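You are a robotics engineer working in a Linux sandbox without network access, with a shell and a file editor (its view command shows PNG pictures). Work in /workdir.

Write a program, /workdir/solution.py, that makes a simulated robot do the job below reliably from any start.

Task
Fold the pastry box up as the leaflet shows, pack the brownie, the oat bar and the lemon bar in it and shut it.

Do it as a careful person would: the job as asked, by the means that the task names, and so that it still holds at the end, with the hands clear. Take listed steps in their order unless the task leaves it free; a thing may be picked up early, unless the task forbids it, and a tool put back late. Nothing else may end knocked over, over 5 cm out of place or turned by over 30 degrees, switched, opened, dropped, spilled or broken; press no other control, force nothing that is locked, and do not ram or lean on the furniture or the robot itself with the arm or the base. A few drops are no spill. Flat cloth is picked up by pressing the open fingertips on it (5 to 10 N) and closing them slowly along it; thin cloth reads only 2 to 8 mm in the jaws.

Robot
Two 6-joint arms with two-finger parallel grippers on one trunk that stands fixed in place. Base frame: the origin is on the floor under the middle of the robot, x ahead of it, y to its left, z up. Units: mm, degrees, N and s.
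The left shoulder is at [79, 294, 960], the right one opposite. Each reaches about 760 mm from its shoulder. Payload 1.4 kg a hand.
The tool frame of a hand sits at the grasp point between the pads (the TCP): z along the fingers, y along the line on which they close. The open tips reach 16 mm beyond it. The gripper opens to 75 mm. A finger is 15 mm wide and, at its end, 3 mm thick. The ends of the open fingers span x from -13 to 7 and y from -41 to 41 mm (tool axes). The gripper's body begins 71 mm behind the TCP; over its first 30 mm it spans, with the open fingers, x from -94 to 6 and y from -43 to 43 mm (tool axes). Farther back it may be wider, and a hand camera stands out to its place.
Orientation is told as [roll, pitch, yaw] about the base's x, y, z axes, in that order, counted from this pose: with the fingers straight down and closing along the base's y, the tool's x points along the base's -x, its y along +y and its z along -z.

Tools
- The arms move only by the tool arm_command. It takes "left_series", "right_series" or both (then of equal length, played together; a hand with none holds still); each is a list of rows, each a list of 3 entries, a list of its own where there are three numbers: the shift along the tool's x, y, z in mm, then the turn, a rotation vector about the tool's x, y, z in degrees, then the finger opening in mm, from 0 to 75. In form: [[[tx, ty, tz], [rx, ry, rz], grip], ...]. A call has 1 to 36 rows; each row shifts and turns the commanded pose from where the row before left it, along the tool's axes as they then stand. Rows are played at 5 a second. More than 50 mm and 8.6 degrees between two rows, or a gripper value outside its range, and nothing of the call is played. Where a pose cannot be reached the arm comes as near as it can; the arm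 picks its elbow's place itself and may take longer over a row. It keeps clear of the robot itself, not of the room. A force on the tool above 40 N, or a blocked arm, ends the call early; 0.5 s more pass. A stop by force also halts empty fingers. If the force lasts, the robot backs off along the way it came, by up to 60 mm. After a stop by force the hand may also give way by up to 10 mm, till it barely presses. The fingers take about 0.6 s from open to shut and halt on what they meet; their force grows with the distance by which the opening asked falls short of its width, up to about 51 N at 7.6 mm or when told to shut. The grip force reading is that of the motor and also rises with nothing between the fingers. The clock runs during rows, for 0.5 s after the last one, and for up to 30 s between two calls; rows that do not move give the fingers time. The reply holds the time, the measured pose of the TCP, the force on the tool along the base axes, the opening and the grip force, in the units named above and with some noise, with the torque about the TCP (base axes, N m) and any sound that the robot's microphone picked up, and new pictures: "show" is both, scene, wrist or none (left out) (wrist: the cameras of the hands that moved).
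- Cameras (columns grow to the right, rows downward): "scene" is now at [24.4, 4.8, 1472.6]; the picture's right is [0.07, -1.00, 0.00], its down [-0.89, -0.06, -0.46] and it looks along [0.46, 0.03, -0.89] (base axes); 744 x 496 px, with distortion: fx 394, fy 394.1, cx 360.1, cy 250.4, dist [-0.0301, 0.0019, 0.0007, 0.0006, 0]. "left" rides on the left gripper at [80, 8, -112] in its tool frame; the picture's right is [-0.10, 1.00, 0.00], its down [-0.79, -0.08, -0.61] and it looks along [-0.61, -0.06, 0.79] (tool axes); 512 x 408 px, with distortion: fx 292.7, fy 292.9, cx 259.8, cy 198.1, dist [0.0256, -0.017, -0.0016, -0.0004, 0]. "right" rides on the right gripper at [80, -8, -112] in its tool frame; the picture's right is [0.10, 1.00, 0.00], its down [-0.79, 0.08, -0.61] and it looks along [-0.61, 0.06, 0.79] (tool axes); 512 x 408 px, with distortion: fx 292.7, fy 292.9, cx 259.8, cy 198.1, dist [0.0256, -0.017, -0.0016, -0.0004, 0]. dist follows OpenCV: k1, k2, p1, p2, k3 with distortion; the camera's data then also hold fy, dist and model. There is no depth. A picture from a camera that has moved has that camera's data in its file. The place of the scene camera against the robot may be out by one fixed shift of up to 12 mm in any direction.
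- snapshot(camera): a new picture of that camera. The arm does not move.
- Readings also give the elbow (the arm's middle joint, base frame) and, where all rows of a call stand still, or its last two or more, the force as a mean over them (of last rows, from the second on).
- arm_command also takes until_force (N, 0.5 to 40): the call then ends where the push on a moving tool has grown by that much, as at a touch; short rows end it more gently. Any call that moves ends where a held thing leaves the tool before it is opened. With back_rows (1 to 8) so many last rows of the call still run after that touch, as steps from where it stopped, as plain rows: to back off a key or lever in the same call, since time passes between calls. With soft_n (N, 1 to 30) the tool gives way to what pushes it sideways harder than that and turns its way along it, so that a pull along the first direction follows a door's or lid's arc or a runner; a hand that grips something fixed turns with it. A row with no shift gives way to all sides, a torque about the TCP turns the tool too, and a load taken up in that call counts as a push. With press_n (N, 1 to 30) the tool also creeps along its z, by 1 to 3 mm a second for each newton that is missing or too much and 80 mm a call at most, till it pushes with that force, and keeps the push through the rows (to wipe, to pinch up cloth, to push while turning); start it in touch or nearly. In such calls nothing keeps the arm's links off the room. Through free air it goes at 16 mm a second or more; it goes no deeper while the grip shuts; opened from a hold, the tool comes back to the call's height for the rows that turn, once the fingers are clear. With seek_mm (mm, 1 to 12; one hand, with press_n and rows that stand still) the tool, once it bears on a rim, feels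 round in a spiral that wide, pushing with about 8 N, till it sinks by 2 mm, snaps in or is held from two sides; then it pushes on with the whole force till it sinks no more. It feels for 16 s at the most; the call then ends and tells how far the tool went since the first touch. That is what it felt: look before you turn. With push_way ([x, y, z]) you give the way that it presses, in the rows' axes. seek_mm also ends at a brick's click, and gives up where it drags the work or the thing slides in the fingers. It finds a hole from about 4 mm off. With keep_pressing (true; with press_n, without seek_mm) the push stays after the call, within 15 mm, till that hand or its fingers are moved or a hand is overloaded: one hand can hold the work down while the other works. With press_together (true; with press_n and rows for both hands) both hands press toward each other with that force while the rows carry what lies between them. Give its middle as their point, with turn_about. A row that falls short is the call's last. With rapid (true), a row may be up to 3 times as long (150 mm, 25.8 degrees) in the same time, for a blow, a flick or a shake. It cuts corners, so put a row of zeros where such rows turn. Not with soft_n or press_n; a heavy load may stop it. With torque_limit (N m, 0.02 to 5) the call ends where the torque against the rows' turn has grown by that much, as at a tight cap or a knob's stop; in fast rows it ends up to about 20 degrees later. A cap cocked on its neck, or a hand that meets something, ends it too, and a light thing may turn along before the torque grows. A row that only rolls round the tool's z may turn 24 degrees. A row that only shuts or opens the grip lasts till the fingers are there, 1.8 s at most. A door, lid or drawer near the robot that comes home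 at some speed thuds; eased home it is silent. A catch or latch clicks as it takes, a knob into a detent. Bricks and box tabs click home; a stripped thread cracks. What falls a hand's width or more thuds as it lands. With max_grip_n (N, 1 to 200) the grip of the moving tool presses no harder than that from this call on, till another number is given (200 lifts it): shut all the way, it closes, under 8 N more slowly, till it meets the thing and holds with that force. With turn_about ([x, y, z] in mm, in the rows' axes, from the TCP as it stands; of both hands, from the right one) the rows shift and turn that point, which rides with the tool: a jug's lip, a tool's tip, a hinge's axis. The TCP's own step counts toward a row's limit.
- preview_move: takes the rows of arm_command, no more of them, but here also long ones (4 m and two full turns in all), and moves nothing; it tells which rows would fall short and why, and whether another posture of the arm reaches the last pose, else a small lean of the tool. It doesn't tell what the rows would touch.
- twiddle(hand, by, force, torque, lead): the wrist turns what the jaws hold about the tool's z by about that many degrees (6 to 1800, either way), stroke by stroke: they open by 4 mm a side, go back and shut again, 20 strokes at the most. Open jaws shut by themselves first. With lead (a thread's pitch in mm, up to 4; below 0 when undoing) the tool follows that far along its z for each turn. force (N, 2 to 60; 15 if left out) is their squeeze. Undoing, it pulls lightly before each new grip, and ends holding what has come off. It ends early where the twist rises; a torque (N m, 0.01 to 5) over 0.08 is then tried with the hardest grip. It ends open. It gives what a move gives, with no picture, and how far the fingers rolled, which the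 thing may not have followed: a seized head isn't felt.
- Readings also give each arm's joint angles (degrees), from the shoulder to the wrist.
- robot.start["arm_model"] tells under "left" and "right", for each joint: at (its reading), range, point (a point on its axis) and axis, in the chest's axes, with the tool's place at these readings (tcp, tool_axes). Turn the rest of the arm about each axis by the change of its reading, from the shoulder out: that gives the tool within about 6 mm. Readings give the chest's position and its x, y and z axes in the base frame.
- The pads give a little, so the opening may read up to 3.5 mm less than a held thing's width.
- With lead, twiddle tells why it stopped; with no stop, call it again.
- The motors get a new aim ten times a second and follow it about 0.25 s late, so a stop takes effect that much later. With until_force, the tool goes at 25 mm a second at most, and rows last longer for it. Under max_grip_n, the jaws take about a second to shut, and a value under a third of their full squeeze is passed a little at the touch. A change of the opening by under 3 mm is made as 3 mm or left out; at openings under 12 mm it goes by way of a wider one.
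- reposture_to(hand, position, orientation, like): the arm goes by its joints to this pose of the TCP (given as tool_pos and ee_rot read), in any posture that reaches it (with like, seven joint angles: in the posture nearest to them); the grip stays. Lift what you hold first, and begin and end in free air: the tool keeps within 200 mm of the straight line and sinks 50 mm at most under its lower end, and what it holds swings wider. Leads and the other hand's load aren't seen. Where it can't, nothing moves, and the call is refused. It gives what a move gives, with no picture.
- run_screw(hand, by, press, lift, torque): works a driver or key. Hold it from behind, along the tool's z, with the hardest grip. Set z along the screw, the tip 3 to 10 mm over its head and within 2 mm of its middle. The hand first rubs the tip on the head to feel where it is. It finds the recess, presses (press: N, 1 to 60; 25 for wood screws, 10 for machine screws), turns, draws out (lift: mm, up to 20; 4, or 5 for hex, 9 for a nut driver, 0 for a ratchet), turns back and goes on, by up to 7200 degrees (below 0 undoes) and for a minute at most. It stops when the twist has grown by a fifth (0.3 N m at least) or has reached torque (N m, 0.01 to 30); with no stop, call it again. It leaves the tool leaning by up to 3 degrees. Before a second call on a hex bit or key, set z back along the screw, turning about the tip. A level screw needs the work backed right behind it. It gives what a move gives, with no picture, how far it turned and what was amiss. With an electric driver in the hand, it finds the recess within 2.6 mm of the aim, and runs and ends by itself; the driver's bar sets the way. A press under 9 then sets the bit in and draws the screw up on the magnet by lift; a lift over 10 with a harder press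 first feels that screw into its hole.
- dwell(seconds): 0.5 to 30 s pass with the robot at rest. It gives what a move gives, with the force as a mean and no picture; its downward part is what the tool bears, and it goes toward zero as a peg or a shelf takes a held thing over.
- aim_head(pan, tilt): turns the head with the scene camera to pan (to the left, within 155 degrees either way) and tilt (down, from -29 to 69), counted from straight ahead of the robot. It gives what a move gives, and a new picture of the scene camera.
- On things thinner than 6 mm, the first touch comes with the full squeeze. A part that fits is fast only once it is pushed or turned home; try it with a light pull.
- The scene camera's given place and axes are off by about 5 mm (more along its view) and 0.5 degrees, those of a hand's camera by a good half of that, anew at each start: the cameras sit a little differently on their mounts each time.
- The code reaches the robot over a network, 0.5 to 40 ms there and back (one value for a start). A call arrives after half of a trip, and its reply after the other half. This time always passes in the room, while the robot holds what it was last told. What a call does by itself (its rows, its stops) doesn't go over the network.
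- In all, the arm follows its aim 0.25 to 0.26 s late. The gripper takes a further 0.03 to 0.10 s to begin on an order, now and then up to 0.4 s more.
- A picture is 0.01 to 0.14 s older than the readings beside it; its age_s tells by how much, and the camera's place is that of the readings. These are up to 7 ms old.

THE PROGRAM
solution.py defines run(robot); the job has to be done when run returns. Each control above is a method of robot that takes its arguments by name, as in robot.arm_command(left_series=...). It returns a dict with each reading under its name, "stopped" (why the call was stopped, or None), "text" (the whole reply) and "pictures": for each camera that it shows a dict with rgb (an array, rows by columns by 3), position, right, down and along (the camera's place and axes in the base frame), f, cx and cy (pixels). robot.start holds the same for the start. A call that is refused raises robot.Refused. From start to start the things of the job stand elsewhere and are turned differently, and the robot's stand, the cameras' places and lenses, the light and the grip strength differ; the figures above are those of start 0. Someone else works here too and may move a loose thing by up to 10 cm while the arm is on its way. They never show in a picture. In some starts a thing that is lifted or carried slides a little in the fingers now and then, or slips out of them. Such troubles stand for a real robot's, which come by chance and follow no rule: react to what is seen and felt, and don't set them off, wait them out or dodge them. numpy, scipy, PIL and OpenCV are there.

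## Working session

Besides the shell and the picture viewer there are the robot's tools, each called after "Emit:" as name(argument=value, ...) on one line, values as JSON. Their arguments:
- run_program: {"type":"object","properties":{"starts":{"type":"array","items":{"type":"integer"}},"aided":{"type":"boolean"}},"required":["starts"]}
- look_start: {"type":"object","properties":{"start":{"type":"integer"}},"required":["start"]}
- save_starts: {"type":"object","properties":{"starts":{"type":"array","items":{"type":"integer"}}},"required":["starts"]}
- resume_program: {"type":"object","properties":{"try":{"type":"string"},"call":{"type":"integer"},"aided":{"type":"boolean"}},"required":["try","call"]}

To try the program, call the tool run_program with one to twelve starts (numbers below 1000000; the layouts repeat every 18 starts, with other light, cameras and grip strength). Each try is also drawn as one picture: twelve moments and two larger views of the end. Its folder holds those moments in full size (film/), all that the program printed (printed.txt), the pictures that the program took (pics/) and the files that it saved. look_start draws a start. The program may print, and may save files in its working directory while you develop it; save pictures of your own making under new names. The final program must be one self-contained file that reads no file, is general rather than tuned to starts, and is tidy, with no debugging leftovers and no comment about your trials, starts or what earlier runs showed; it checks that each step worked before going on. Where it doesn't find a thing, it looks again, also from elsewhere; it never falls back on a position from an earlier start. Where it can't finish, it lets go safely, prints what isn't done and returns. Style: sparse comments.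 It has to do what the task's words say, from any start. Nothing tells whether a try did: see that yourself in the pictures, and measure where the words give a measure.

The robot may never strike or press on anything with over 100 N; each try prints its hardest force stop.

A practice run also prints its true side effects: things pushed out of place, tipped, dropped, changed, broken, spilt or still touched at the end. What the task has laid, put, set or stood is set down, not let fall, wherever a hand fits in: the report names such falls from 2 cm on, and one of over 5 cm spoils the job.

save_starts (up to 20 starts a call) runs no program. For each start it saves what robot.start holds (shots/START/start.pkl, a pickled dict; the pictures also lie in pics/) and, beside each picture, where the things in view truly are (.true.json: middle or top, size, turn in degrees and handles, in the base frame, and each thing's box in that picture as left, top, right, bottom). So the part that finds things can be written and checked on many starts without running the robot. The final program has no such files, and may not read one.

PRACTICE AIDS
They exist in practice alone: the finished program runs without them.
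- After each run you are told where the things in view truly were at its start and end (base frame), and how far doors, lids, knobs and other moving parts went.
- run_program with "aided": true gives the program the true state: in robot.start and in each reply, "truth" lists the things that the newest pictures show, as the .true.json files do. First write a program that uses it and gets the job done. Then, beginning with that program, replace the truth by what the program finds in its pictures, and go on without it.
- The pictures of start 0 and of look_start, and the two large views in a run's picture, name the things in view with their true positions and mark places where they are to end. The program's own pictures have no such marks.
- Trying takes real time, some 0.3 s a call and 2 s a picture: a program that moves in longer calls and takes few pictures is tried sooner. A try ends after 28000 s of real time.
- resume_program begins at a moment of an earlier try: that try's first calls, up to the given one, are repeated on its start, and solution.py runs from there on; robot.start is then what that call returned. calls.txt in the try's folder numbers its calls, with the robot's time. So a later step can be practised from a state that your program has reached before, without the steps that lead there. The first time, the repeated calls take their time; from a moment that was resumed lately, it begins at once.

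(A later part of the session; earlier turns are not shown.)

```bash
cd /workdir && cat src/a_geom.py src/c_rig.py
```

```text
"""Folds the pastry box, packs the three cakes and shuts the lid."""
import math

import cv2
import numpy as np
from scipy.optimize import least_squares
from scipy.spatial.transform import Rotation

X, Y, Z = np.eye(3)
TABLE = 740.0
CARD = 3.0
SIDE = {'left': 1, 'right': -1}
OTHER = {'left': 'right', 'right': 'left'}


class Failed(Exception):
    pass


def vec(*v):
    return np.array(v, float)


def unit(v):
    return np.asarray(v, float) / np.linalg.norm(v)


def rot(axis, deg):
    x, y, z = unit(axis)
    k = np.array([[0, -z, y], [z, 0, -x], [-y, x, 0]])
    t = math.radians(deg)
    return np.eye(3) + math.sin(t) * k + (1 - math.cos(t)) * k @ k


def from_rotvec(deg):
    size = np.linalg.norm(deg)
    return rot(deg, size) if size > 1e-12 else np.eye(3)


def rotvec(R):
    return Rotation.from_matrix(R).as_rotvec(degrees=True)


def sind(a):
    return math.sin(math.radians(a))


def cosd(a):
    return math.cos(math.radians(a))


def wrap(a, period=360):
    return (a + period / 2) % period - period / 2


def frame(p=(0, 0, 0), R=np.eye(3)):
    T = np.eye(4)
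    T[:3, :3], T[:3, 3] = R, p
    return T


def inv(T):
    return frame(-T[:3, :3].T @ T[:3, 3], T[:3, :3].T)


def apply(T, P):
    return np.asarray(P, float) @ T[:3, :3].T + T[:3, 3]


def blend(A, B, t):
    turn = from_rotvec(t * rotvec(A[:3, :3].T @ B[:3, :3]))
    return frame(A[:3, 3] + t * (B[:3, 3] - A[:3, 3]), A[:3, :3] @ turn)


def shifted(T, d):
    return frame(T[:3, 3] + d, T[:3, :3])


# ---------------------------------------------------------------- the arms

DOWN = np.diag([-1.0, 1, -1])
JOINT_LO = vec(-148, -88, 20, -88, 2, -118)
JOINT_HI = vec(173, 118, 175, 88, 178, 118)
UPPER, FORE, FORE_BEND = 264.0, math.hypot(245, 60), math.degrees(math.atan2(60, 245))
TIP = vec(1.5, 0, 16)


def attitude(yaw, pitch=0, roll=0):
    """Fingers down and the camera behind, heading yaw; pitch swings the tips ahead, roll to the left."""
    return rot(Z, yaw) @ rot(Y, -pitch) @ rot(X, roll) @ DOWN


def tip_at(p, R, point=TIP):
    return frame(np.asarray(p, float) - R @ point, R)


def skeleton(side, q):
    """The tool's pose and the places of shoulder, elbow and both wrist joints."""
    s = SIDE[side]
    out = vec(cosd(q[0]), -s * sind(q[0]), 0)
    across = vec(-out[1], out[0], 0)
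    shoulder = vec(60, 300 * s, 960) + 20 * out
    elbow = shoulder + UPPER * (out * sind(q[1]) + Z * cosd(q[1]))
    a = q[1] + q[2] - FORE_BEND
    wrist = elbow + FORE * (out * sind(a) + Z * cosd(a))
    a = q[1] + q[2] + q[3]
    link = out * sind(a) + Z * cosd(a)
    x0 = out * cosd(a) - Z * sind(a)
    z = link * sind(q[4]) - s * across * cosd(q[4])
    y0 = link * s * cosd(q[4]) + across * sind(q[4])
    x = x0 * cosd(q[5]) - s * y0 * sind(q[5])
    y = s * x0 * sind(q[5]) + y0 * cosd(q[5])
    knuckle = wrist + 74 * link
    return frame(knuckle + 44 * x + 166.3 * z, np.array([x, y, z]).T), (shoulder, elbow, wrist, knuckle)


def joints_for(side, T):
    s = SIDE[side]
    x, z = T[:3, 0], T[:3, 2]
    w = T[:3, 3] - 44 * x - 166.3 * z - vec(60, 300 * s, 960)
    az = math.atan2(w[1], w[0])
    out = vec(math.cos(az), math.sin(az), 0)
    across = vec(-out[1], out[0], 0)
    pitch = wrap(math.degrees(math.atan2(-z[2], z @ out)) - 90) + 90
    swing = math.degrees(math.asin(max(-1, min(1, z @ across))))
    r, h = math.hypot(w[0], w[1]) - 20 - 74 * cosd(pitch), w[2] + 74 * sind(pitch)
    c = (r * r + h * h - UPPER ** 2 - FORE ** 2) / (2 * UPPER * FORE)
    if abs(c) > 1:
        return None
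    bend = math.acos(c)
    q1 = math.degrees(math.atan2(r, h) - math.atan2(FORE * math.sin(bend), UPPER + FORE * c))
    q2 = math.degrees(bend) + FORE_BEND
    x0 = -out * sind(pitch) - Z * cosd(pitch)
    y0 = across * cosd(swing) - (out * cosd(pitch) - Z * sind(pitch)) * sind(swing)
    roll = math.degrees(math.atan2(x @ y0, x @ x0))
    return vec(-s * math.degrees(az), q1, q2, pitch + 90 - q1 - q2, 90 + s * swing, -s * roll)


def slack(side, T):
    """Degrees that the tightest joint has left at this pose."""
    q = joints_for(side, T)
    return -99.0 if q is None else float(min((q - JOINT_LO).min(), (JOINT_HI - q).min()))


def gravity_levers(side, q):
    """The weight's torque on each joint, in N m."""
    T, (shoulder, elbow, wrist, knuckle) = skeleton(side, q)
    s = SIDE[side]
    across = vec(s * sind(q[0]), cosd(q[0]), 0)
    link = (knuckle - wrist) / 74
    masses = [(12, (shoulder + elbow) / 2), (10, (elbow + wrist) / 2), (5, knuckle), (9, apply(T, (-40, 0, -105)))]
    pivots = [(shoulder, across), (elbow, across), (wrist, across), (knuckle, s * np.cross(link, across))]
    torque = np.zeros(6)
    for i, (p, axis) in enumerate(pivots):
        moment = sum(m * (c - p) for m, c in masses[i:])
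        torque[i + 1] = (moment[0] * axis[1] - moment[1] * axis[0]) / 1000
    return torque


# Spheres (x, y, z, radius) in the tool frame; a finger's y counts from its pad.
FINGER = np.array([(1.5, 2, 11, 6), (-4, 3, 0, 11), (-3, 5, -18, 11), (-22, 5, -16, 11), (-5, 9, -38, 14),
                   (-32, 9, -38, 14), (-48, 9, -46, 14), (-7, 12, -60, 16), (-40, 12, -62, 16), (-76, 12, -65, 16)], float)
PALM = np.array([(x, y, -84, 22) for x in (-11, -42, -73) for y in (-23, 23)]
                + [(-43, 0, z, 31) for z in (-110, -140, -170)] + [(-80, 0, -108, 18)]
                + [(10, 0, -125, 9), (35, 0, -125, 9), (60, 0, -125, 9), (88, 0, -122, 18)], float)


def hand_spheres(T, opening):
    fingers = FINGER + (0, opening / 2, 0, 0)
    local = np.vstack([fingers, fingers * (1, -1, 1, 1), PALM])
    return np.c_[apply(T, local[:, :3]), local[:, 3]]


def arm_spheres(side, T, opening):
    """Spheres that cover the hand and its arm, or None where the arm does not reach."""
    q = joints_for(side, T)
    if q is None:
        return None
    _, (shoulder, elbow, wrist, knuckle) = skeleton(side, q)
    across = vec(SIDE[side] * sind(q[0]), cosd(q[0]), 0)
    links = [(*(knuckle - 46 * np.cross(across, knuckle - wrist) / 74), 42), (*(wrist + knuckle) / 2, 38), (*wrist, 45)]
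    links += [(*(wrist + t * (elbow - wrist)), 44) for t in (0.2, 0.4, 0.6)]
    links += [(*(wrist + t * (elbow - wrist)), 60) for t in (0.8, 1)]
    links += [(*(shoulder + t * (elbow - shoulder)), 45) for t in (0.5, 0.75)]
    return np.vstack([hand_spheres(T, opening), links])


def gap(a, b):
    return float((np.linalg.norm(a[:, None, :3] - b[:, :3], axis=2) - a[:, None, 3] - b[:, 3]).min())


# ---------------------------------------------------------------- cameras

class View:
    """A picture with its lens; T is the camera's pose."""

    def __init__(self, picture, T=None):
        self.rgb = np.asarray(picture['rgb'])
        axes = np.array([picture['right'], picture['down'], picture['along']], float).T
        self.told = frame(picture['position'], Rotation.from_matrix(axes).as_matrix())
        self.T = self.told if T is None else T
        self.K = np.array([[picture['f'], 0, picture['cx']],
                           [0, picture.get('fy', picture['f']), picture['cy']], [0, 0, 1]], float)
        self.D = np.array(picture.get('dist', np.zeros(5)), float)

    def pixels(self, P, T=None):
        T = self.T if T is None else T
        Q = (np.asarray(P, float) - T[:3, 3]) @ T[:3, :3]
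        depth = np.maximum(Q[..., 2], 1e-3)
        x, y = np.clip(Q[..., 0] / depth, -1.6, 1.6), np.clip(Q[..., 1] / depth, -1.6, 1.6)
        r = x * x + y * y
        k1, k2, p1, p2, k3 = self.D
        f = 1 + r * (k1 + r * (k2 + r * k3))
        u = x * f + 2 * p1 * x * y + p2 * (r + 2 * x * x)
        v = y * f + p1 * (r + 2 * y * y) + 2 * p2 * x * y
        return np.stack([self.K[0, 0] * u + self.K[0, 2], self.K[1, 1] * v + self.K[1, 2]], -1)

    def inside(self, uv, border=5):
        h, w = self.rgb.shape[:2]
        return (uv[..., 0] > border) & (uv[..., 0] < w - 1 - border) & \
               (uv[..., 1] > border) & (uv[..., 1] < h - 1 - border)

    def rays(self, uv):
        n = cv2.undistortPoints(np.asarray(uv, float).reshape(-1, 1, 2), self.K, self.D).reshape(-1, 2)
        return np.c_[n, np.ones(len(n))] @ self.T[:3, :3].T

    def at_height(self, uv, z):
        r = self.rays(uv)
        return self.T[:3, 3] + r * ((z - self.T[2, 3]) / r[:, 2])[:, None]


def sample(image, uv, border=cv2.BORDER_REPLICATE):
    uv = np.asarray(uv, np.float32)
    if uv.ndim == 2:
        return sample(image, uv[:, None], border)[:, 0]
    return cv2.remap(image, uv[..., 0], uv[..., 1], cv2.INTER_LINEAR, borderMode=border)
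# ---------------------------------------------------------------- moving the robot

def read_pose(reading, side):
    turn = Rotation.from_euler('xyz', reading[side + '_ee_rot'], degrees=True).as_matrix()
    return frame(reading[side + '_tool_pos'], turn @ DOWN)


def read_joints(reading, side):
    q = joints_for(side, read_pose(reading, side))
    return np.delete(np.array(reading[side + '_joint angles'], float), 2) if q is None else q


class Hand:
    """Keeps the commanded pose and translates between true and read poses."""
    # Unknowns: joint offsets, joint give under weight, the arm's base, the camera's mount.
    USUAL = np.array([0] * 6 + [0.03, 0.12, 0.32, 0.05] + [0, 0, 0, 0.15, -0.5] + [0] * 6, float)
    SPREAD = np.array([1, 1, 1, 2.5, 2.5, 2.5] + [0.05, 0.12, 0.12, 0.15] + [14, 12, 5, 0.4, 0.5]
                      + [3, 3, 5, 0.3, 0.3, 0.3])

    def __init__(self, side, reading):
        self.side = side
        self.lens = inv(read_pose(reading, side)) @ View(reading['pictures'][side]).told
        self.command = read_pose(reading, side)
        self.grip = float(np.clip(reading[side + '_opening'], 0, 75))
        self.adopt(np.zeros(len(self.SPREAD)))

    def adopt(self, x):
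        self.errors = x
        x = x + self.USUAL
        root = frame((60, 300 * SIDE[self.side], 960))
        self.offset, self.flex = x[:6], np.r_[0, x[6:10], 0]
        self.base = root @ nudge(np.r_[x[10:15], 0]) @ inv(root)
        self.mount = self.lens @ nudge(x[15:])

    def bend(self, q):
        return self.offset + self.flex * gravity_levers(self.side, q)

    def true(self, q):
        return self.base @ skeleton(self.side, q + self.bend(q))[0]

    def as_read(self, T):
        q = joints_for(self.side, inv(self.base) @ T)
        if q is None:
            raise Failed(f'the {self.side} hand cannot reach {np.round(T[:3, 3])}')
        return skeleton(self.side, q - self.bend(q - self.bend(q)))[0]

    def camera(self, q):
        return self.true(q) @ self.mount


class Rig:
    def __init__(self, robot):
        self.robot = robot
        self.reading = robot.start
        self.hands = {side: Hand(side, robot.start) for side in SIDE}
        self.aim = {side: self.pose(side) for side in SIDE}
        self.head_error = np.zeros(6)

    def pose(self, side):
        return self.hands[side].true(read_joints(self.reading, side))

    def tip(self, side):
        return apply(self.pose(side), TIP)

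    def play(self, paths, grips=None, **options):
        """Plays lists of true poses, one a row; a grip is a number or one number a row."""
        count = max(len(p) for p in paths.values())
        rows = {}
        for side, path in paths.items():
            hand = self.hands[side]
            grip = (grips or {}).get(side, hand.grip)
            grip = list(grip) if np.ndim(grip) else [grip]
            rows[side] = [(T, hand.as_read(T), float(np.clip(grip[min(i, len(grip) - 1)], 0, 75)))
                          for i, T in enumerate(path + path[-1:] * (count - len(path)))]
        pending = []
        last = {side: self.hands[side].command for side in paths}
        for i in range(count):
            parts = max(steps_between(last[s], rows[s][i][1], 49, 8.5) for s in paths)
            pending += [{s: (rows[s][i][0], blend(last[s], rows[s][i][1], (k + 1) / parts), rows[s][i][2])
                         for s in paths} for k in range(parts)]
            last = {s: rows[s][i][1] for s in paths}
        while pending:
            batch, pending = pending[:36], pending[36:]
            series = {side + '_series': [] for side in paths}
            for row in batch:
                for side, (T, command, grip) in row.items():
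                    hand = self.hands[side]
                    step = inv(hand.command) @ command
                    series[side + '_series'].append([step[:3, 3].tolist(), rotvec(step[:3, :3]).tolist(), grip])
                    hand.command, hand.grip, self.aim[side] = command, grip, T
            self.reading = self.robot.arm_command(**series, **options)
            if self.reading['stopped']:
                for side in paths:
                    self.hands[side].command = read_pose(self.reading, side)
                    self.aim[side] = self.pose(side)
                return False
        return True

    def line(self, side, *poses, step=40, turn=8):
        path, start = [], self.aim[side]
        for T in poses:
            n = steps_between(start, T, step, turn)
            path += [blend(start, T, (k + 1) / n) for k in range(n)]
            start = T
        return path

    def move(self, side, *poses, grip=None, step=40, turn=8, **options):
        grips = None if grip is None else {side: grip}
        return self.play({side: self.line(side, *poses, step=step, turn=turn)}, grips, **options)

    def swing(self, side, T, floor):
        """A path by the joints, with the fingertips kept above floor."""
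        a, b = joints_for(side, self.aim[side]), joints_for(side, T)
        if a is None or b is None:
            return self.line(side, T)
        n = max(steps_between(self.aim[side], T, 40, 7), int(abs(b - a).max() / 7) + 1)
        path = [skeleton(side, a + (b - a) * (k + 1) / n)[0] for k in range(n)]
        return [shifted(P, Z * max(0, floor - apply(P, TIP)[2])) for P in path[:-1]] + [T]

    def set_grip(self, side, opening, **options):
        return self.play({side: [self.aim[side]] * 2}, {side: opening}, **options)

    def look(self, camera):
        view = View(self.robot.snapshot(camera=camera)['pictures'][camera])
        if camera == 'scene':
            view.T = view.told @ nudge(self.head_error)
        else:
            view.q = read_joints(self.reading, camera)
            view.T = self.hands[camera].camera(view.q)
        return view


def steps_between(A, B, step, turn):
    angle = np.linalg.norm(rotvec(A[:3, :3].T @ B[:3, :3]))
    return max(1, math.ceil(max(np.linalg.norm(B[:3, 3] - A[:3, 3]) / step, angle / turn) - 1e-9))


def park_pose(side):
    return tip_at((250, 380 * SIDE[side], 930), attitude(15 * SIDE[side]))


# ---------------------------------------------------------------- calibration on the blank

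def pose_spread(view, T, match):
    """Whitening matrix for the error of a camera pose that was fitted to these marks."""
    e = mark_errors(view, T, match)
    J = np.array([(mark_errors(view, T @ nudge(d), match) - e) / 1e-3 for d in np.eye(6) * 1e-3]).T
    J = J[abs(e) < 0.7]
    cover = np.linalg.inv(J.T @ J / 0.8 ** 2 + 1e-4 * np.eye(6))
    if hasattr(view, 'q'):
        cover += np.diag([0.45 ** 2] * 3 + [0.12 ** 2] * 3)
    return np.linalg.inv(np.linalg.cholesky(cover))


def calibrate(hand, shots, tips):
    """Fits the arm's errors to camera poses (joints, pose, whitening) and fingertips (view, point, pixel)."""
    def errors(x):
        hand.adopt(x)
        out = []
        for q, T, whiten in shots:
            d = inv(T) @ hand.camera(q)
            out += list(whiten @ np.r_[d[:3, 3], rotvec(d[:3, :3])])
        for view, point, pixel in tips:
            out += list((view.pixels(point, hand.mount) - pixel) / 0.8)
        return np.r_[out, x / hand.SPREAD]

    fit = least_squares(errors, hand.errors, loss='soft_l1', f_scale=3, x_scale=hand.SPREAD, max_nfev=8)
    hand.adopt(fit.x)
    return fit.fun


def calibrate_head(rig, view):
    """Fits the scene camera's error and the blank's place to one picture of the blank."""
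    box, count = locate_blank(view, find_blank(view)[1])
    T, match, count = locate_camera(view, inv(box) @ view.T, (4, 3))
    if count < 120:
        return None
    whiten = pose_spread(view, T, match)

    def errors(x):
        d = inv(box @ frame((x[0], x[1], 0), rot(Z, x[2])) @ T) @ view.told @ nudge(x[3:])
        return np.r_[whiten @ np.r_[d[:3, 3], rotvec(d[:3, :3])], x[3:] / (7, 7, 9, 0.5, 0.5, 0.5)]

    x = least_squares(errors, np.zeros(9)).x
    rig.head_error = x[3:]
    return box @ frame((x[0], x[1], 0), rot(Z, x[2]))


def calibration_poses(side, box, count):
    """Reachable poses from which the hand's camera sees much of the blank, as different as may be."""
    found = []
    for x in (-90, -30, 30, 90):
        for y in range(-200, 330, 50):
            p = apply(box, (x, y, 75))
            heading = math.degrees(math.atan2(p[1] - 300 * SIDE[side], p[0] - 60))
            for turn, pitch, roll in ((0, 0, 0), (55, 0, 0), (-55, 0, 0), (0, 35, 0), (30, 10, 28), (-30, 10, -28)):
                T = tip_at(p, attitude(heading + turn, pitch, roll))
                camera = apply(T, (80, 0, -112))
                ray = T[:3, :3] @ vec(-0.35, 0, 0.94)
                centre = apply(inv(box), camera + ray * (TABLE - camera[2]) / ray[2])
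                if slack(side, T) > 10 and abs(centre[0]) < 70 and -150 < centre[1] < 230 and clear_of_trunk(T):
                    found.append((T, joints_for(side, T)))
    if not found:
        return []
    q = np.array([f[1] for f in found]) * (2, 2, 1, 1, 1, 0.5)
    chosen = [int(np.linalg.norm(q - q.mean(0), axis=1).argmin())]
    while len(chosen) < min(count, len(found)):
        chosen.append(int(np.min([np.linalg.norm(q - q[i], axis=1) for i in chosen], 0).argmax()))
    return [found[i][0] for i in sorted(chosen, key=lambda i: q[i][5])]


def clear_of_trunk(T):
    corners = apply(T, [(95, 0, -112), (0, 45, -70), (0, -45, -70), (-94, 45, -70), (-94, -45, -70), (0, 0, 0)])
    return corners[:, 0].min() > 175


def survey(rig):
    """Finds the blank and calibrates both arms and all cameras on it."""
    rig.play({side: rig.swing(side, park_pose(side), 900) for side in SIDE}, dict.fromkeys(SIDE, 0))
    box = calibrate_head(rig, rig.look('scene'))
    for side, hand in rig.hands.items():
        shots, tips = [], []
        for i, pose in enumerate(calibration_poses(side, box, 9)):
            rig.play({side: rig.swing(side, pose, TABLE + 70) + [pose]}, {side: 75 * (i % 2)})
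            view = rig.look(side)
            T, match, count = locate_camera(view, inv(box) @ view.T)
            if count < 60:
                continue
            shots.append((view.q, box @ T, pose_spread(view, T, match)))
            view.T = T
            tips += see_tips(hand, view, rig.reading[side + '_opening'])
            hand.fit = calibrate(hand, shots, tips)
        hand.shots, hand.tips = shots, tips
        rig.play({side: rig.swing(side, park_pose(side), TABLE + 70)}, {side: 0})
    return box


def see_tips(hand, view, opening):
    """Fingertips that stand out against the card, in a view placed in the box frame."""
    points = [vec(6, 0, 16)] if opening < 4 else [vec(6, s * (opening / 2 + 0.9), 16) for s in (1, -1)]
    seen = []
    for point in points:
        guess = view.pixels(point, hand.lens)
        x, y, _ = view.at_height(guess, CARD)[0]
        pixel = finger_tip(view, guess)
        if pixel is not None and cv2.pointPolygonTest(OUTLINE.astype(np.float32), (x, y), True) > 18:
            seen.append((view, point, pixel))
    return seen
```

```bash
cd /workdir && cat src/b_blank.py dev.py phys.py dry.py; ls runs | tail -12; ls runs/057_start15
```

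```text
# ---------------------------------------------------------------- the flat blank
# Box frame: origin on the table under the base's middle, +y toward the lid.

# Marks on one half of the blank: x0, y0, x1, y1, kind (0 cut edge, 1 slit or slot, 2 crease).
MARKS = [
    (0, -212, 32, -212, 0), (38, -215, 66, -215, 0), (72, -212, 85.7, -212, 0), (85.7, -212, 88.5, -160, 0),
    (95, -153.4, 135, -153.4, 0), (135.6, -151.3, 144.7, -133, 0), (144.6, -131, 144.6, -95, 0),
    (146.6, -93, 146.6, 93, 0), (144.6, 95, 144.6, 131, 0), (145.2, 131, 135.3, 151.2, 0),
    (135, 151.7, 100, 151.7, 0), (98.6, 160.3, 110.8, 170, 0), (110.9, 170.4, 122.9, 187.3, 0),
    (123.2, 187.5, 134.2, 209, 0), (134.2, 210, 134.2, 309, 0), (131.5, 311, 88.5, 327.7, 0),
    (82.6, 335.5, 71.5, 380.1, 0), (71, 381.6, 0, 381.6, 0), (93.6, -97, 93.6, -149, 1), (93.2, 97, 93.2, 147, 1),
    (36, -90, 70, -90, 1), (0, -96.8, 88, -96.8, 2), (0, 96.7, 88, 96.7, 2), (91.3, -85, 91.3, 85, 2),
    (0, 151.9, 84, 151.9, 2), (0, 334, 80, 334, 2), (86.8, 165, 86.8, 325, 2), (98, 93.4, 143, 93.4, 2),
    (98, -93.5, 143, -93.5, 2)]
HALF_OUTLINE = [(86, -212), (88.5, -153), (135, -153), (146, -131), (146, 131), (135, 152), (87, 152), (111, 170),
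                (134, 209), (134, 310), (84, 330), (71, 381.6)]
OUTLINE = np.array(HALF_OUTLINE + [(-x, y) for x, y in HALF_OUTLINE[::-1]], float)


def mark_points():
    rows = []
    for x0, y0, x1, y1, kind in MARKS:
        a, b = vec(x0, y0), vec(x1, y1)
        e = unit(b - a)
        for t in np.arange(2.5, np.linalg.norm(b - a) - 2.4, 4):
            x, y = a + e * t
            rows += [(s * x, y, CARD, s * e[1], -e[0], 0, kind) for s in (1, -1)]
    rows = np.array(rows)
    return rows[:, :3], rows[:, 3:6], rows[:, 6].astype(int)


MARK_AT, MARK_OUT, MARK_KIND = mark_points()


def warmth(rgb, blur=0.8):
    f = cv2.GaussianBlur(rgb.astype(np.float32), (0, 0), blur)
    return np.ascontiguousarray(f[..., 0] - f[..., 2]), np.ascontiguousarray(f[..., 0])


def find_blank(view):
    """Coarse pose of the flat blank: its outline laid over the card's colour, seen from above."""
    cell = 5.0
    gx, gy = np.meshgrid(np.arange(-300, 1100, cell), np.arange(-900, 1000, cell))
    top = sample(view.rgb.astype(np.float32), view.pixels(np.stack([gx, gy, np.full_like(gx, TABLE)], -1)),
                 cv2.BORDER_CONSTANT)
    top = cv2.GaussianBlur(top, (0, 0), 0.8) + 1
    tint, light = np.log(top[..., 0] / top[..., 2]), top[..., 0]
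    near = (gx > 150) & (gx < 650) & (abs(gy) < 450) & (light > 50)
    grey, brown = np.percentile(tint[near], [25, 90])
    card = np.clip((tint - grey) / (brown - grey), 0, 1)
    card[light < 0.5 * np.median(light[near & (card > 0.8)])] = 0.3
    card = card.astype(np.float32) - 0.3
    best = None
    for yaw in range(0, 360, 3):
        shape = np.zeros((181, 181), np.uint8)
        corners = OUTLINE @ rot(Z, yaw)[:2, :2].T / cell + 90
        cv2.fillPoly(shape, [np.round(corners).astype(np.int32)], 1)
        ring = cv2.dilate(shape, np.ones((11, 11), np.uint8)) - shape
        pattern = shape / shape.sum() - 1.0 * ring / ring.sum()
        score = cv2.matchTemplate(card, pattern.astype(np.float32), cv2.TM_CCORR)
        _, peak, _, (i, j) = cv2.minMaxLoc(score)
        if best is None or peak > best[0]:
            best = peak, frame((gx[j + 90, i + 90], gy[j + 90, i + 90], TABLE), rot(Z, yaw))
    return best


def match_marks(view, T, reach, use=None):
    """Where the blank's marks show within reach pixels of where a camera at T (box frame) expects them."""
    if not hasattr(view, 'warm'):
        view.warm, view.red = warmth(view.rgb)
        view.soft = cv2.GaussianBlur(view.red, (0, 0), 1.0)
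    pick = np.ones(len(MARK_AT), bool) if use is None else use
    P, out, kind = MARK_AT[pick].copy(), MARK_OUT[pick], MARK_KIND[pick]
    P[(((T[:3, 3] - P) * out).sum(1) > 0) & (kind == 0), 2] = 0
    uv = view.pixels(P, T)
    ok = view.inside(uv, 6)
    P, out, kind, uv = P[ok], out[ok], kind[ok], uv[ok]
    if len(P) < 10:
        return P[:0], uv[:0], uv[:0], kind[:0]
    along = view.pixels(P + np.cross(Z, out), T) - uv
    n = np.c_[along[:, 1], -along[:, 0]] / np.linalg.norm(along, axis=1)[:, None]
    scale = ((view.pixels(P + out, T) - uv) * n).sum(1)
    n *= np.sign(scale)[:, None]
    t = np.arange(-reach, reach + 0.01, 0.5)

    def at(image, d):
        return sample(image, uv[:, None] + (t + np.reshape(d, (-1, 1)))[..., None] * n[:, None])

    level = np.percentile(sample(view.warm, view.pixels(P - 8 * out, T)), 70) + 1e-3
    edge = (at(view.warm, -1) - at(view.warm, 1)) / level * (at(view.red, 3) > 0.42 * at(view.red, -3))
    w = np.maximum(2.5, 4 * abs(scale))
    middle = (at(view.soft, 0) + at(view.soft, w / 4) + at(view.soft, -w / 4)) / 3
    beside = np.minimum(at(view.soft, -w), at(view.soft, w))
    line = (0.5 * (at(view.soft, -w) + at(view.soft, w)) - middle) / (beside + 1)
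    line *= np.minimum(at(view.warm, -w), at(view.warm, w)) > 0.5 * level
    gain = np.where(kind[:, None] == 0, edge, line)
    k, i = gain.argmax(1), np.arange(len(P))
    ok = (gain[i, k] > np.choose(kind, [0.2, 0.06, 0.025])) & (k > 0) & (k < len(t) - 1)
    k = np.clip(k, 1, len(t) - 2)
    a, b, c = gain[i, k - 1], gain[i, k], gain[i, k + 1]
    found = uv + n * (t[k] + 0.25 * (a - c) / np.minimum(a - 2 * b + c, -1e-6))[:, None]
    return P[ok], found[ok], n[ok], kind[ok]


def mark_errors(view, T, match):
    P, found, n, kind = match
    return ((view.pixels(P, T) - found) * n).sum(1) * np.where(kind == 2, 0.5, 1)


def solve(errors, spread, soft, start=None, rounds=4):
    """Robust Gauss-Newton fit; spread is how far each unknown is expected to lie from zero."""
    spread = np.asarray(spread, float)
    x = np.zeros(len(spread)) if start is None else np.array(start, float)
    for _ in range(rounds):
        e = errors(x)
        J = np.array([(errors(x + d) - e) / 1e-3 for d in np.eye(len(x)) * 1e-3]).T
        w = 1 / (1 + (e / soft) ** 2) ** 2 / (4 * soft) ** 2
        x = x - np.linalg.solve(J.T @ (J * w[:, None]) + np.diag(spread ** -2), J.T @ (w * e) + x / spread ** 2)
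    return x


def nudge(x):
    return frame(x[:3], from_rotvec(x[3:6]))


def locate_camera(view, T, reaches=(28, 28, 14, 7, 3), use=None):
    """The camera's pose in the box frame, fitted to the marks from the guess T."""
    x, match = np.zeros(6), None
    for reach in reaches:
        match = match_marks(view, T @ nudge(x), reach, use)
        if len(match[0]) < 15:
            return T, match, 0
        x = solve(lambda y: mark_errors(view, T @ nudge(y), match), [12] * 3 + [4] * 3, reach / 4, x)
    T = T @ nudge(x)
    return T, match, int((abs(mark_errors(view, T, match)) < 0.7).sum())


def locate_blank(view, box, reaches=(12, 8, 4, 3), use=None):
    """The box's pose on the table, fitted to the marks from the guess box."""
    def placed(x):
        return box @ frame((x[0], x[1], 0), rot(Z, x[2]))

    x, match = np.zeros(3), None
    for reach in reaches:
        match = match_marks(view, inv(placed(x)) @ view.T, reach, use)
        if len(match[0]) < 15:
            return box, 0
        x = solve(lambda y: mark_errors(view, inv(placed(y)) @ view.T, match), [30, 30, 10], reach / 4, x)
    return placed(x), int((abs(mark_errors(view, inv(placed(x)) @ view.T, match)) < 0.8).sum())


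def finger_tip(view, guess):
    """The pixel of a dark fingertip that points up in the picture, in front of the card."""
    u, v = np.round(guess).astype(int)
    patch = cv2.GaussianBlur(view.rgb[v - 22:v + 30, u - 26:u + 27, 0].astype(np.float32), (0, 0), 0.6)
    bright, dark = np.median(patch[:20]), np.percentile(patch[-10:], 8)
    if dark > 0.65 * bright:
        return None
    cover = np.clip((bright - patch) / (bright - dark), 0, 1)
    solid = cv2.morphologyEx((cover > 0.5).astype(np.uint8), cv2.MORPH_OPEN, np.ones((3, 3), np.uint8))
    _, labels = cv2.connectedComponents(solid)
    low = labels[-1][labels[-1] > 0]
    if not len(low):
        return None
    finger = labels == np.bincount(low).argmax()
    top = np.flatnonzero(finger.any(1))[0]
    cover *= cv2.dilate(finger.astype(np.uint8), np.ones((5, 5), np.uint8))
    width = cover.sum(1)
    if not 4 < top < 38 or width[top + 3] > 12:
        return None
    row = np.interp(2.5, np.maximum.accumulate(width[top - 3:top + 4]), np.arange(top - 3, top + 4))
    rows = slice(top, top + 3)
    column = (cover[rows] * np.arange(53)).sum() / cover[rows].sum()
    return vec(u - 26 + column, v - 22 + row)
import sys,pickle,os,time
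sys.path.insert(0,'/workdir')
from core import *
np.set_printoptions(precision=1,suppress=True,linewidth=170)
class Counted:
    def __init__(s,robot,n=0): s.r=robot; s.n=n; s.start=robot.start; s.Refused=robot.Refused; s.truth={}
    def __getattr__(s,k):
        f=getattr(s.r,k)
        def g(**a):
            s.n+=1; r=f(**a)
            for t in r.get('truth') or []: s.truth[t['name'].replace('pastry box ','')]=t
            if r.get('truth'): s.fresh=[t['name'].replace('pastry box ','') for t in r['truth']]
            for l in r['text'].split('\n'):
                if l.split(':')[0] not in r and 'joints allow' not in l and l.strip(): print('  [%d] TEXT'%s.n,l[:300])
            for k2 in r:
                if 'sound' in k2 or (k2=='stopped' and r[k2]): print('  [%d]'%s.n,k2,r[k2])
            return r
        return g
def save(name,rig,*rest):
    r=rig.robot; rig.robot=None; rd=rig.reading; rig.reading={k:v for k,v in rd.items() if k!='pictures'}
    rig.old=r.truth; pickle.dump((r.n,rig,rest),open(f'/workdir/ck/{name}.pkl','wb')); rig.robot=r; rig.reading=rd; print('CHECKPOINT',name,'call',r.n)
def load(name,robot):
    n,rig,rest=pickle.load(open(f'/workdir/ck/{name}.pkl','rb')); rig.robot=Counted(robot,n); rig.robot.truth.update(getattr(rig,'old',{})); return (rig,)+tuple(rest)
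SHORT={'left side':'Ls','right side':'Rs','left front ear':'LFe','right front ear':'RFe','left back ear':'LBe','right back ear':'RBe','front wall':'FW','wall top':'WT','inner wall':'IW','back wall':'BW','lid':'lid','left lid wing':'Lw','right lid wing':'Rw','lid flap':'flap'}
def truth(rig,tag='',cam='scene'):
    v=rig.look(cam); r=rig.robot; b=r.truth.get('pastry box')
    print(f'[{r.n}] {tag}:','(%d %d %d y%d t%d)'%(*b['centre'],b['yaw'],b['tilt']) if 'pastry box' in r.fresh else '',' '.join(f"{SHORT[k]}={r.truth[k]['now']:.0f}" for k in SHORT if k in r.fresh and abs(r.truth[k]['now'])>0.5))
    return v
def status(rig,side,box,tag=''):
    print('   ',tag,side,'tip',apply(inv(box),rig.tip(side)),'aim',apply(inv(box),apply(rig.aim[side],TIP)),'F',box[:3,:3].T@rig.reading[side+'_ft_force'],'open',rig.reading[side+'_opening'])
toe=vec(7,0,16)
def fly(rig,side,T,g=None,up=40):
    rig.play({side:rig.swing(side,shifted(T,up*Z),775+up)},{side:g} if g is not None else None); rig.play({side:[shifted(T,z*Z) for z in [u for u in range(up-15,25,-15)]+[25,15,10,7,4,2,0]]})
def away(rig,side,up=70):
    rig.move(side,shifted(rig.aim[side],up*Z),step=20); rig.play({side:rig.swing(side,park_pose(side),830)})
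def heading(side,p): return math.degrees(math.atan2(p[1]-300*SIDE[side],p[0]-60))
def about(p,axis,deg): return frame(p)@frame(R=rot(axis,deg))@frame(-np.asarray(p,float))
def both(rig,tag,side,box):
    T=inv(box)@rig.pose(side); o=rig.reading[side+'_opening']
    print('   ',tag,'tips',apply(T,(1.5,o/2,16)),apply(T,(1.5,-o/2,16)),'aimz',round(apply(inv(box)@rig.aim[side],TIP)[2]-apply(T,TIP)[2],1),'F',box[:3,:3].T@rig.reading[side+'_ft_force'],'open',o,'gf',rig.reading[side+'_gripper_force'])
def refind(rig,box,side,p,yaw=None,pitch=0,use=None):
    p=apply(box,p); T=tip_at(p,attitude(heading(side,p) if yaw is None else yaw,pitch))
    rig.play({side:rig.swing(side,T,p[2])+[T]}); b,c=locate_blank(rig.look(side),box,(20,10,5,3),use)
    d=inv(box)@b; print('   refind',d[:2,3],round(math.degrees(math.atan2(d[1,0],d[0,0])),1),c); return b
def ang(rig,side,name):
    rig.look(side); return rig.robot.truth[name]['now']
def pinch_lift(rig,box,side,h,u,reach,yaw,angles,G=13,P=8,name=None,rate=2,pitch=0,pt=TIP,back=0):
    a=np.cross(u,Z)
    def pose(inner,outer,press=0):
        d=outer-inner; R=rot(a,math.degrees(math.atan2(d[2],d@u)))@attitude(yaw,pitch)
        return box@tip_at((inner+outer)/2-press*Z,R,pt)
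    def edge(th): return h+rot(a,th)@(u*reach-Z*1.2)
    i0=h-u*(72-reach)+Z*1.5; o0=edge(0)+u*3
    fly(rig,side,pose(i0,o0,-2),75)
    rig.play({side:[pose(i0,o0,p) for p in list(range(0,P,2))+[P,P,P]]})
    i1=i0+3*u
    rig.play({side:[pose(i1,edge(0),P)]*6},{side:40},max_grip_n=max(G,16)); rig.play({side:[pose(i1,edge(0),P)]*2},{side:40},max_grip_n=G); both(rig,'G%d P%d'%(G,P),side,box)
    last=0; out=[]
    for th in angles:
        rig.play({side:[pose(i1,edge(t),P) for t in np.linspace(last,th,1+math.ceil(abs(th-last)/rate))[1:]]})
        out.append('%g:%.1f(%.0f)'%(th,ang(rig,side,name),rig.reading[side+'_gripper_force'])); last=th
        if rig.reading[side+'_gripper_force']<1: break
    if back and rig.reading[side+'_gripper_force']>=1:
        rig.play({side:[pose(i1,edge(t),P) for t in np.arange(last,back,-1.0)]})
    rig.set_grip(side,75); rig.move(side,rig.aim[side]@frame((0,0,-30)),step=10); rig.move(side,shifted(rig.aim[side],40*Z),step=20)
    print(' '.join(out),'end',ang(rig,side,name))
def hold(rig,box,side,p,pitch=25,press=6,dyaw=0):
    p=apply(box,vec(p[0],p[1],3)); T=tip_at(p,attitude(heading(side,p)+dyaw,pitch),toe)
    fly(rig,side,shifted(T,2*Z),0); rig.play({side:[shifted(T,-d*Z) for d in list(np.arange(0,press,2))+[press]*2]})
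    print('   hold',side,rig.reading[side+'_ft_force'],apply(inv(box)@rig.pose(side),toe))
_play=Rig.play
def checked_play(self,paths,grips=None,**o):
    n=max(len(p) for p in paths.values()); worst=999
    for i in list(range(0,n,2))+[n-1]:
        S=[arm_spheres(s,paths[s][min(i,len(paths[s])-1)] if s in paths else self.aim[s],self.hands[s].grip) for s in SIDE]
        if S[0] is not None and S[1] is not None: worst=min(worst,gap(*S))
    if worst<10: print('   GAP',round(worst))
    if worst<-3: raise Failed('arms collide')
    return _play(self,paths,grips,**o)
Rig.play=checked_play
def best_hold(box,side,others,near,need=30):
    best=None
    for x in range(-75,76,15):
        for y in range(-80,81,20):
            p=apply(box,(x,y,3))
            for pitch in (15,30,45,60):
                for dy,roll in ((0,0),(0,20),(0,-20)):
                    T=tip_at(p,attitude(heading(side,p)+dy,pitch,roll),toe)
                    if slack(side,T)<6: continue
                    g=min(gap(arm_spheres(side,T,0),S) for S in others)
                    c=np.hypot(x-near[0],y-near[1])+5*max(0,need-g)+0.2*abs(roll)+0.1*pitch
                    if best is None or c<best[0]: best=c,T,(x,y,pitch,roll,round(g))
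    print('   best hold',best[2]); return best[1]
def press(rig,box,side,T,depth):
    fly(rig,side,shifted(T,2*Z),0); rig.play({side:[shifted(T,-d*Z) for d in list(np.arange(0,depth,2))+[depth]*2]})
    print('   hold',side,rig.reading[side+'_ft_force'],apply(inv(box)@rig.pose(side),toe))
def quiet(rig):
    rig.robot.aim_head(pan=150,tilt=-25)
class Crease:
    def __init__(s,name,h,u,reach): s.name,s.h,s.u,s.reach=name,vec(*h,1.5),vec(*u,0),reach; s.a=np.cross(s.u,Z)
def pinch(rig,box,side,c,top,yaw,pitch=0,G=14,P=12,rate=2,at=1.5,every=10,twist=0,A0=0):
    pt=toe
    w=c.reach*cosd(A0)-at; phi=-math.degrees(2.5/w)
    def pose(th,press):
        R=rot(c.a,th); S=rot(c.a,th+phi); p=np.interp(th,(3,13),(pitch,pitch+twist))
        return box@tip_at(c.h+R@(at*c.u+1.5*Z)+S@c.u*w/2-press*Z,S@attitude(yaw,p),pt)
    fly(rig,side,pose(0,-2),w+9)
    rig.play({side:[pose(0,p) for p in list(range(0,P,2))+[P,P]]})
    rig.play({side:[pose(0,P)]*7},{side:w-15},max_grip_n=G); last=0
    print('  pinch',c.name,G,P,at,pitch,'Fz',rig.reading[side+'_ft_force'][2],end=': ')
    for th in list(range(0,top,every))+[top]:
        if th: rig.play({side:[pose(f,P) for f in np.arange(last+0.5,th+0.1,0.5) if f%rate==0 or (twist and 3<f<13)]})
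        last=th; o=rig.reading[side+'_opening']; T=inv(box)@rig.pose(side); pi=min((apply(T,pt+k*Y*o/2)-c.h)@c.u for k in (1,-1))
        print('%d %.1f o%.1f in%.1f g%.0f'%(th,ang(rig,side,c.name),o,pi,rig.reading[side+'_gripper_force']),end=' | ')
        if rig.reading[side+'_gripper_force']<2: break
    else: rig.play({side:[pose(f,P) for f in np.arange(top,max(top-30,13 if twist else 4),-3)]})
    rig.set_grip(side,w+14); rig.move(side,rig.aim[side]@frame((0,0,-50)),step=15); rig.move(side,shifted(rig.aim[side],30*Z),step=20)
    A=ang(rig,side,c.name); print('set',A); return A
def squeeze(rig,box,side,c,A0,tops,yaw,pitch=0,low=6):
    pt=toe if pitch>0 else TIP
    def pose(w,phi):
        R=rot(c.a,phi); return box@tip_at(c.h+R@(c.u*(w/2-1.5)+low*Z),R@attitude(yaw,pitch),pt)
    w=min(75,max(c.reach*cosd(A0),0)+20)
    fly(rig,side,shifted(pose(w-10,0),0*Z),w,up=70)
    for top,secs in tops:
        ws=np.linspace(w-10,3,10); rig.play({side:[pose(x,0) for x in ws]+[pose(3,0)]*3},{side:list(ws)+[0]},max_grip_n=200)
        print('  squeeze',c.name,ang(rig,side,c.name),'o',rig.reading[side+'_opening'],end=' ')
        rig.play({side:[pose(3,f) for f in np.linspace(0,top-90,1+int(abs(top-90)/4))]+[pose(3,top-90)]*2}); secs and rig.robot.dwell(seconds=secs); print('top',top,secs,ang(rig,side,c.name),end=' ')
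        rig.play({side:[pose(3,f) for f in np.linspace(top-90,0,1+int(abs(top-90)/6))]})
        rig.play({side:[pose(x,0) for x in np.linspace(3,w-10,5)]+[pose(w-10,0)]},{side:list(np.linspace(3,w,5))})
        A=ang(rig,side,c.name); print('set',A)
    rig.move(side,shifted(rig.aim[side],70*Z),step=20)
    return A

def flat_marks(*up):
    use=np.ones(len(MARK_AT),bool)
    for s in up: use&=~((MARK_AT[:,0]*s>90)&(abs(MARK_AT[:,1])<156))
    return use
def preview(rig,side,poses):
    last=rig.hands[side].command; rows=[]
    for T in poses:
        C=rig.hands[side].as_read(T); d=inv(last)@C; rows.append([d[:3,3].tolist(),rotvec(d[:3,:3]).tolist(),rig.hands[side].grip]); last=C
    return rig.robot.r.preview_move(**{side+'_series':rows})
from dev import *
OFF=None
LOCAL={'left side':(-91.3,0),'right side':(91.3,0),'front wall':(0,-96.7),'back wall':(0,96.7)}
def tbox(rig,tag='',cam='scene'):
    truth(rig,tag,cam); r=rig.robot
    P=[(LOCAL[k],r.truth[k]['pivot'][:2]) for k in LOCAL if k in r.fresh]
    if 'pastry box' in r.fresh: P.append(((0,0),r.truth['pastry box']['centre'][:2]))
    yaws=[]
    for k,off in (('left side',90),('right side',-90),('front wall',180),('back wall',0)):
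        if k in r.fresh: a=r.truth[k]['axis']; yaws.append(wrap(math.degrees(math.atan2(a[1],a[0]))-off))
    yaw=np.mean(yaws); R=rot(Z,yaw)[:2,:2]
    c=np.mean([np.array(w)-R@l for l,w in P],0)
    B=frame((*c,TABLE),rot(Z,yaw))
    return B if not hasattr(rig,'off') else rig.off@B
def now(rig,name): return rig.robot.truth[name]['now']
class Hinge:
    def __init__(s,name,h,u,reach,yaw):
        s.name,s.h,s.u,s.reach,s.R=name,vec(*h,1.5),vec(*u,0),reach,attitude(yaw); s.a=np.cross(s.u,Z)
    def at(s,angle,r,n=0): return s.h+rot(s.a,angle)@(r*s.u+n*Z)
    def jaws(s,inner,lean,w,press=0):
        S=rot(s.a,lean); return tip_at(inner+S@s.u*w/2-press*Z,S@s.R)
def go(rig,box,side,poses,grip=None,**o): return rig.play({side:[box@T for T in poses]},None if grip is None else {side:grip},**o)
def pinch(rig,box,side,c,A0,top,G=14,P=12,at=1.5,hold=5):
    w=c.reach*cosd(A0)-at; phi=-math.degrees(2.5/w)
    pose=lambda th,p: c.jaws(c.at(th,at,1.5),th+phi,w,p)
    fly(rig,side,box@pose(0,-2),w+9)
    go(rig,box,side,[pose(0,p) for p in list(range(0,P,2))+[P,P]])
    go(rig,box,side,[pose(0,P)]*7,w-15,max_grip_n=G); o=rig.reading[side+'_opening']
    go(rig,box,side,[pose(f,P) for f in np.r_[np.arange(1,min(top,18),1.0),np.arange(18,top+0.1,2.0)]]); rig.robot.dwell(seconds=hold)
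    print('  pinch',c.name,'o',o,'top',ang(rig,side,c.name),'o',rig.reading[side+'_opening'],'g',rig.reading[side+'_gripper_force'],end=' ')
    if rig.reading[side+'_gripper_force']>2: go(rig,box,side,[pose(f,P) for f in np.arange(top,top*0.45,-3)])
    rig.set_grip(side,w+14); rig.move(side,rig.aim[side]@frame((0,0,-50)),step=15); rig.move(side,shifted(rig.aim[side],30*Z),step=20)
    A=ang(rig,side,c.name); print('set',A); return A
def fold(rig,box,side,c,A0,top,hold=8,P=6,lean=50):
    w=c.reach*cosd(A0)+8; base=c.at(0,-1.5,1.5); rho=c.reach-20
    fly(rig,side,box@c.jaws(base,0,w,-2),w+4,up=70)
    ws=list(np.linspace(w,3,int(w/3.2)))
    go(rig,box,side,[c.jaws(base,0,w,p) for p in range(0,P,2)]+[c.jaws(base,0,x,P) for x in ws+[3,3]],[w+4]*(P//2)+ws,max_grip_n=30)
    print('  fold',c.name,ang(rig,side,c.name),'o',rig.reading[side+'_opening'],end=' ')
    go(rig,box,side,[c.jaws(c.at(90,r,3),0,6) for r in np.linspace(0,rho,7)],6)
    face=lambda th,p: c.jaws(c.at(th,rho,1.5),th-90,3,p)
    go(rig,box,side,[face(90,0)]*4,0,max_grip_n=200)
    go(rig,box,side,[face(th,min(4,(th-90)/4)) for th in np.linspace(90,min(top,90+lean),14)]); print('faces',ang(rig,side,c.name),end=' ')
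    if top>90+lean:
        def push(th,p,w=12): return c.jaws(c.at(th,rho,-1.5)-rot(c.a,lean)@c.u*w,lean,w,p)
        go(rig,box,side,[push(th,6) for th in np.linspace(90+lean,top,8)],12)
        p=6
        for k in range(2):
            err=(inv(box)@rig.pose(side))[2,3]-push(top,0)[2,3]; print('push',ang(rig,side,c.name),'err %.1f'%err,end=' ')
            p+=err; go(rig,box,side,[push(top,p)]*2)
        rig.robot.dwell(seconds=hold); print('held',ang(rig,side,c.name),end=' ')
        go(rig,box,side,[push(th,p*(th-90-lean)/(top-90-lean)+2) for th in np.linspace(top,90+lean,5)])
    else: rig.robot.dwell(seconds=hold)
    go(rig,box,side,[c.jaws(c.at(th,rho,6),th-90,12) for th in np.linspace(min(top,90+lean),90,8)],12)
    rig.set_grip(side,40); rig.move(side,shifted(rig.aim[side],60*Z),step=20)
    A=ang(rig,side,c.name); print('set',A); return A
def park(rig,side): rig.play({side:rig.swing(side,park_pose(side),870)})
# dry run of solution.py against a mock with perfect tracking; truth stays as in the checkpoint
import sys,pickle,runpy; sys.path.insert(0,'/workdir')
import dev; from dev import *
st=pickle.load(open('shots/15/start.pkl','rb'))
class Mock:
    Refused=KeyError; start=st
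    def init(s,rig):
        s.rig=rig; s.T={k:rig.hands[k].command.copy() for k in SIDE}; s.o={k:rig.hands[k].grip for k in SIDE}; s.rows=0
    def rep(s):
        r={'stopped':None,'text':'','pictures':st['pictures']}
        for k in SIDE:
            T=s.T[k]; r.update({k+'_tool_pos':T[:3,3].tolist(),k+'_ee_rot':Rotation.from_matrix(T[:3,:3]@DOWN).as_euler('xyz',degrees=True).tolist(),k+'_opening':s.o[k],k+'_gripper_force':10,k+'_ft_force':[0,0,0],k+'_joint angles':[0]*7})
        return r
    def arm_command(s,**a):
        for k in SIDE:
            for t,w,g in a.get(k+'_series',[]): s.T[k]=s.T[k]@frame(t,from_rotvec(np.array(w))); s.o[k]=g
        return s.rep()
    def snapshot(s,camera):
        r=s.rep(); r['truth']=[t for t in s.rig.robot.truth.values() if 'name' in t]; return r
    def __getattr__(s,k): return lambda **a: s.rep()
M=Mock(); _load=dev.load
def load(name,robot):
    out=_load(name,robot); M.init(out[0]); out[0].robot.fresh=list(SHORT); return out
dev.load=load; dev.save=lambda *a: print('(save)',a[0])
import w; w.Job.see=lambda s,tag='': s.box
w.Job.ang=lambda s,side,*n: s.rig.robot.truth[n[0]]['now'] if len(n)==1 else [s.rig.robot.truth[k]['now'] for k in n]
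runpy.run_path('solution.py')['run'](M)
046_start15
047_start15
048_start15
049_start15
050_start15
051_start15
052_start15
053_start15
054_start15
055_start15
056_start15
057_start15
calls.txt
film
film.png
pics
printed.txt
solution.py
```

```bash
cd /workdir && cat runs/057_start15/printed.txt; ls runs/057_start15/pics | tail; ls v | head -80
```

```text
moved [90.5, 57.8, 121.5, 87.7] o 8.3 g 36.0 [-0.5  0.7 18.7] [ 0.3 60.4  0.5]
[428] : (369 36 742 y4 t0) Ls=88 Rs=88 LFe=90 LBe=83 RBe=83 FW=90 WT=56 IW=119 Lw=1
[-34.9 -92.7  22.1] [ 0.3 -2.2  1.3]
CHECKPOINT closed3 call 428
(36.0, 60, 0, 45)
   RESYNC left [0.2 2.3 4. ] [-1.1  0.2  0.3]
over [90.3, 56.3, 119.1, 87.8] o 11.7 g 1.8 [-2.9  1.7 -0.6] [ 60.1 -92.4  68. ]
4 [90.3, 56.4, 119.1, 87.8] o 11.7 g 2.1 [ 3.5 -2.2  4.1] [ 59.5 -90.   60.7]
10 [90.2, 58.5, 117.4, 87.9] o 11.6 g 1.7 [-2.4  3.3  9.7] [ 58.3 -90.3  58.2]
17 [90.2, 68.8, 108.0, 88.3] o 11.6 g 1.1 [-1.8  2.7 15. ] [ 58.2 -89.6  55.9]
24 [90.1, 69.3, 107.5, 88.3] o 11.6 g 1.3 [ 2.1  0.5 23.1] [ 56.7 -88.5  53.5]
30 [90.0, 69.5, 107.3, 88.3] o 11.6 g 1.6 [ 1.7  0.8 27.1] [ 56.4 -87.5  51. ]
dwell [89.8, 69.8, 107.1, 88.3] o 11.6 g 1.6 [ 1.7  0.8 27.1] [ 56.4 -87.5  51. ]
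tight [90.0, 73.3, 106.9, 88.5] o 8.8 g 27.5 [ 0.3  1.2 26.9] [ 56.1 -87.6  51. ]
off [90.0, 73.3, 106.9, 88.5] o 8.8 g 26.8 [ 2.  -2.3  0.8] [ 59.3 -93.1  73.1]
open [88.3, 57.1, 98.9, 88.1] o 29.9 g 0.1 [ 1.2 -1.5  0.8] [-98.9 268.9 241.1]
509_right.json
509_right.png
511_right.json
511_right.png
513_right.json
513_right.png
515_right.json
515_right.png
519_right.json
519_right.png
a.png
b.png
m0.png
m1.png
m2.png
o0.png
o1.png
```

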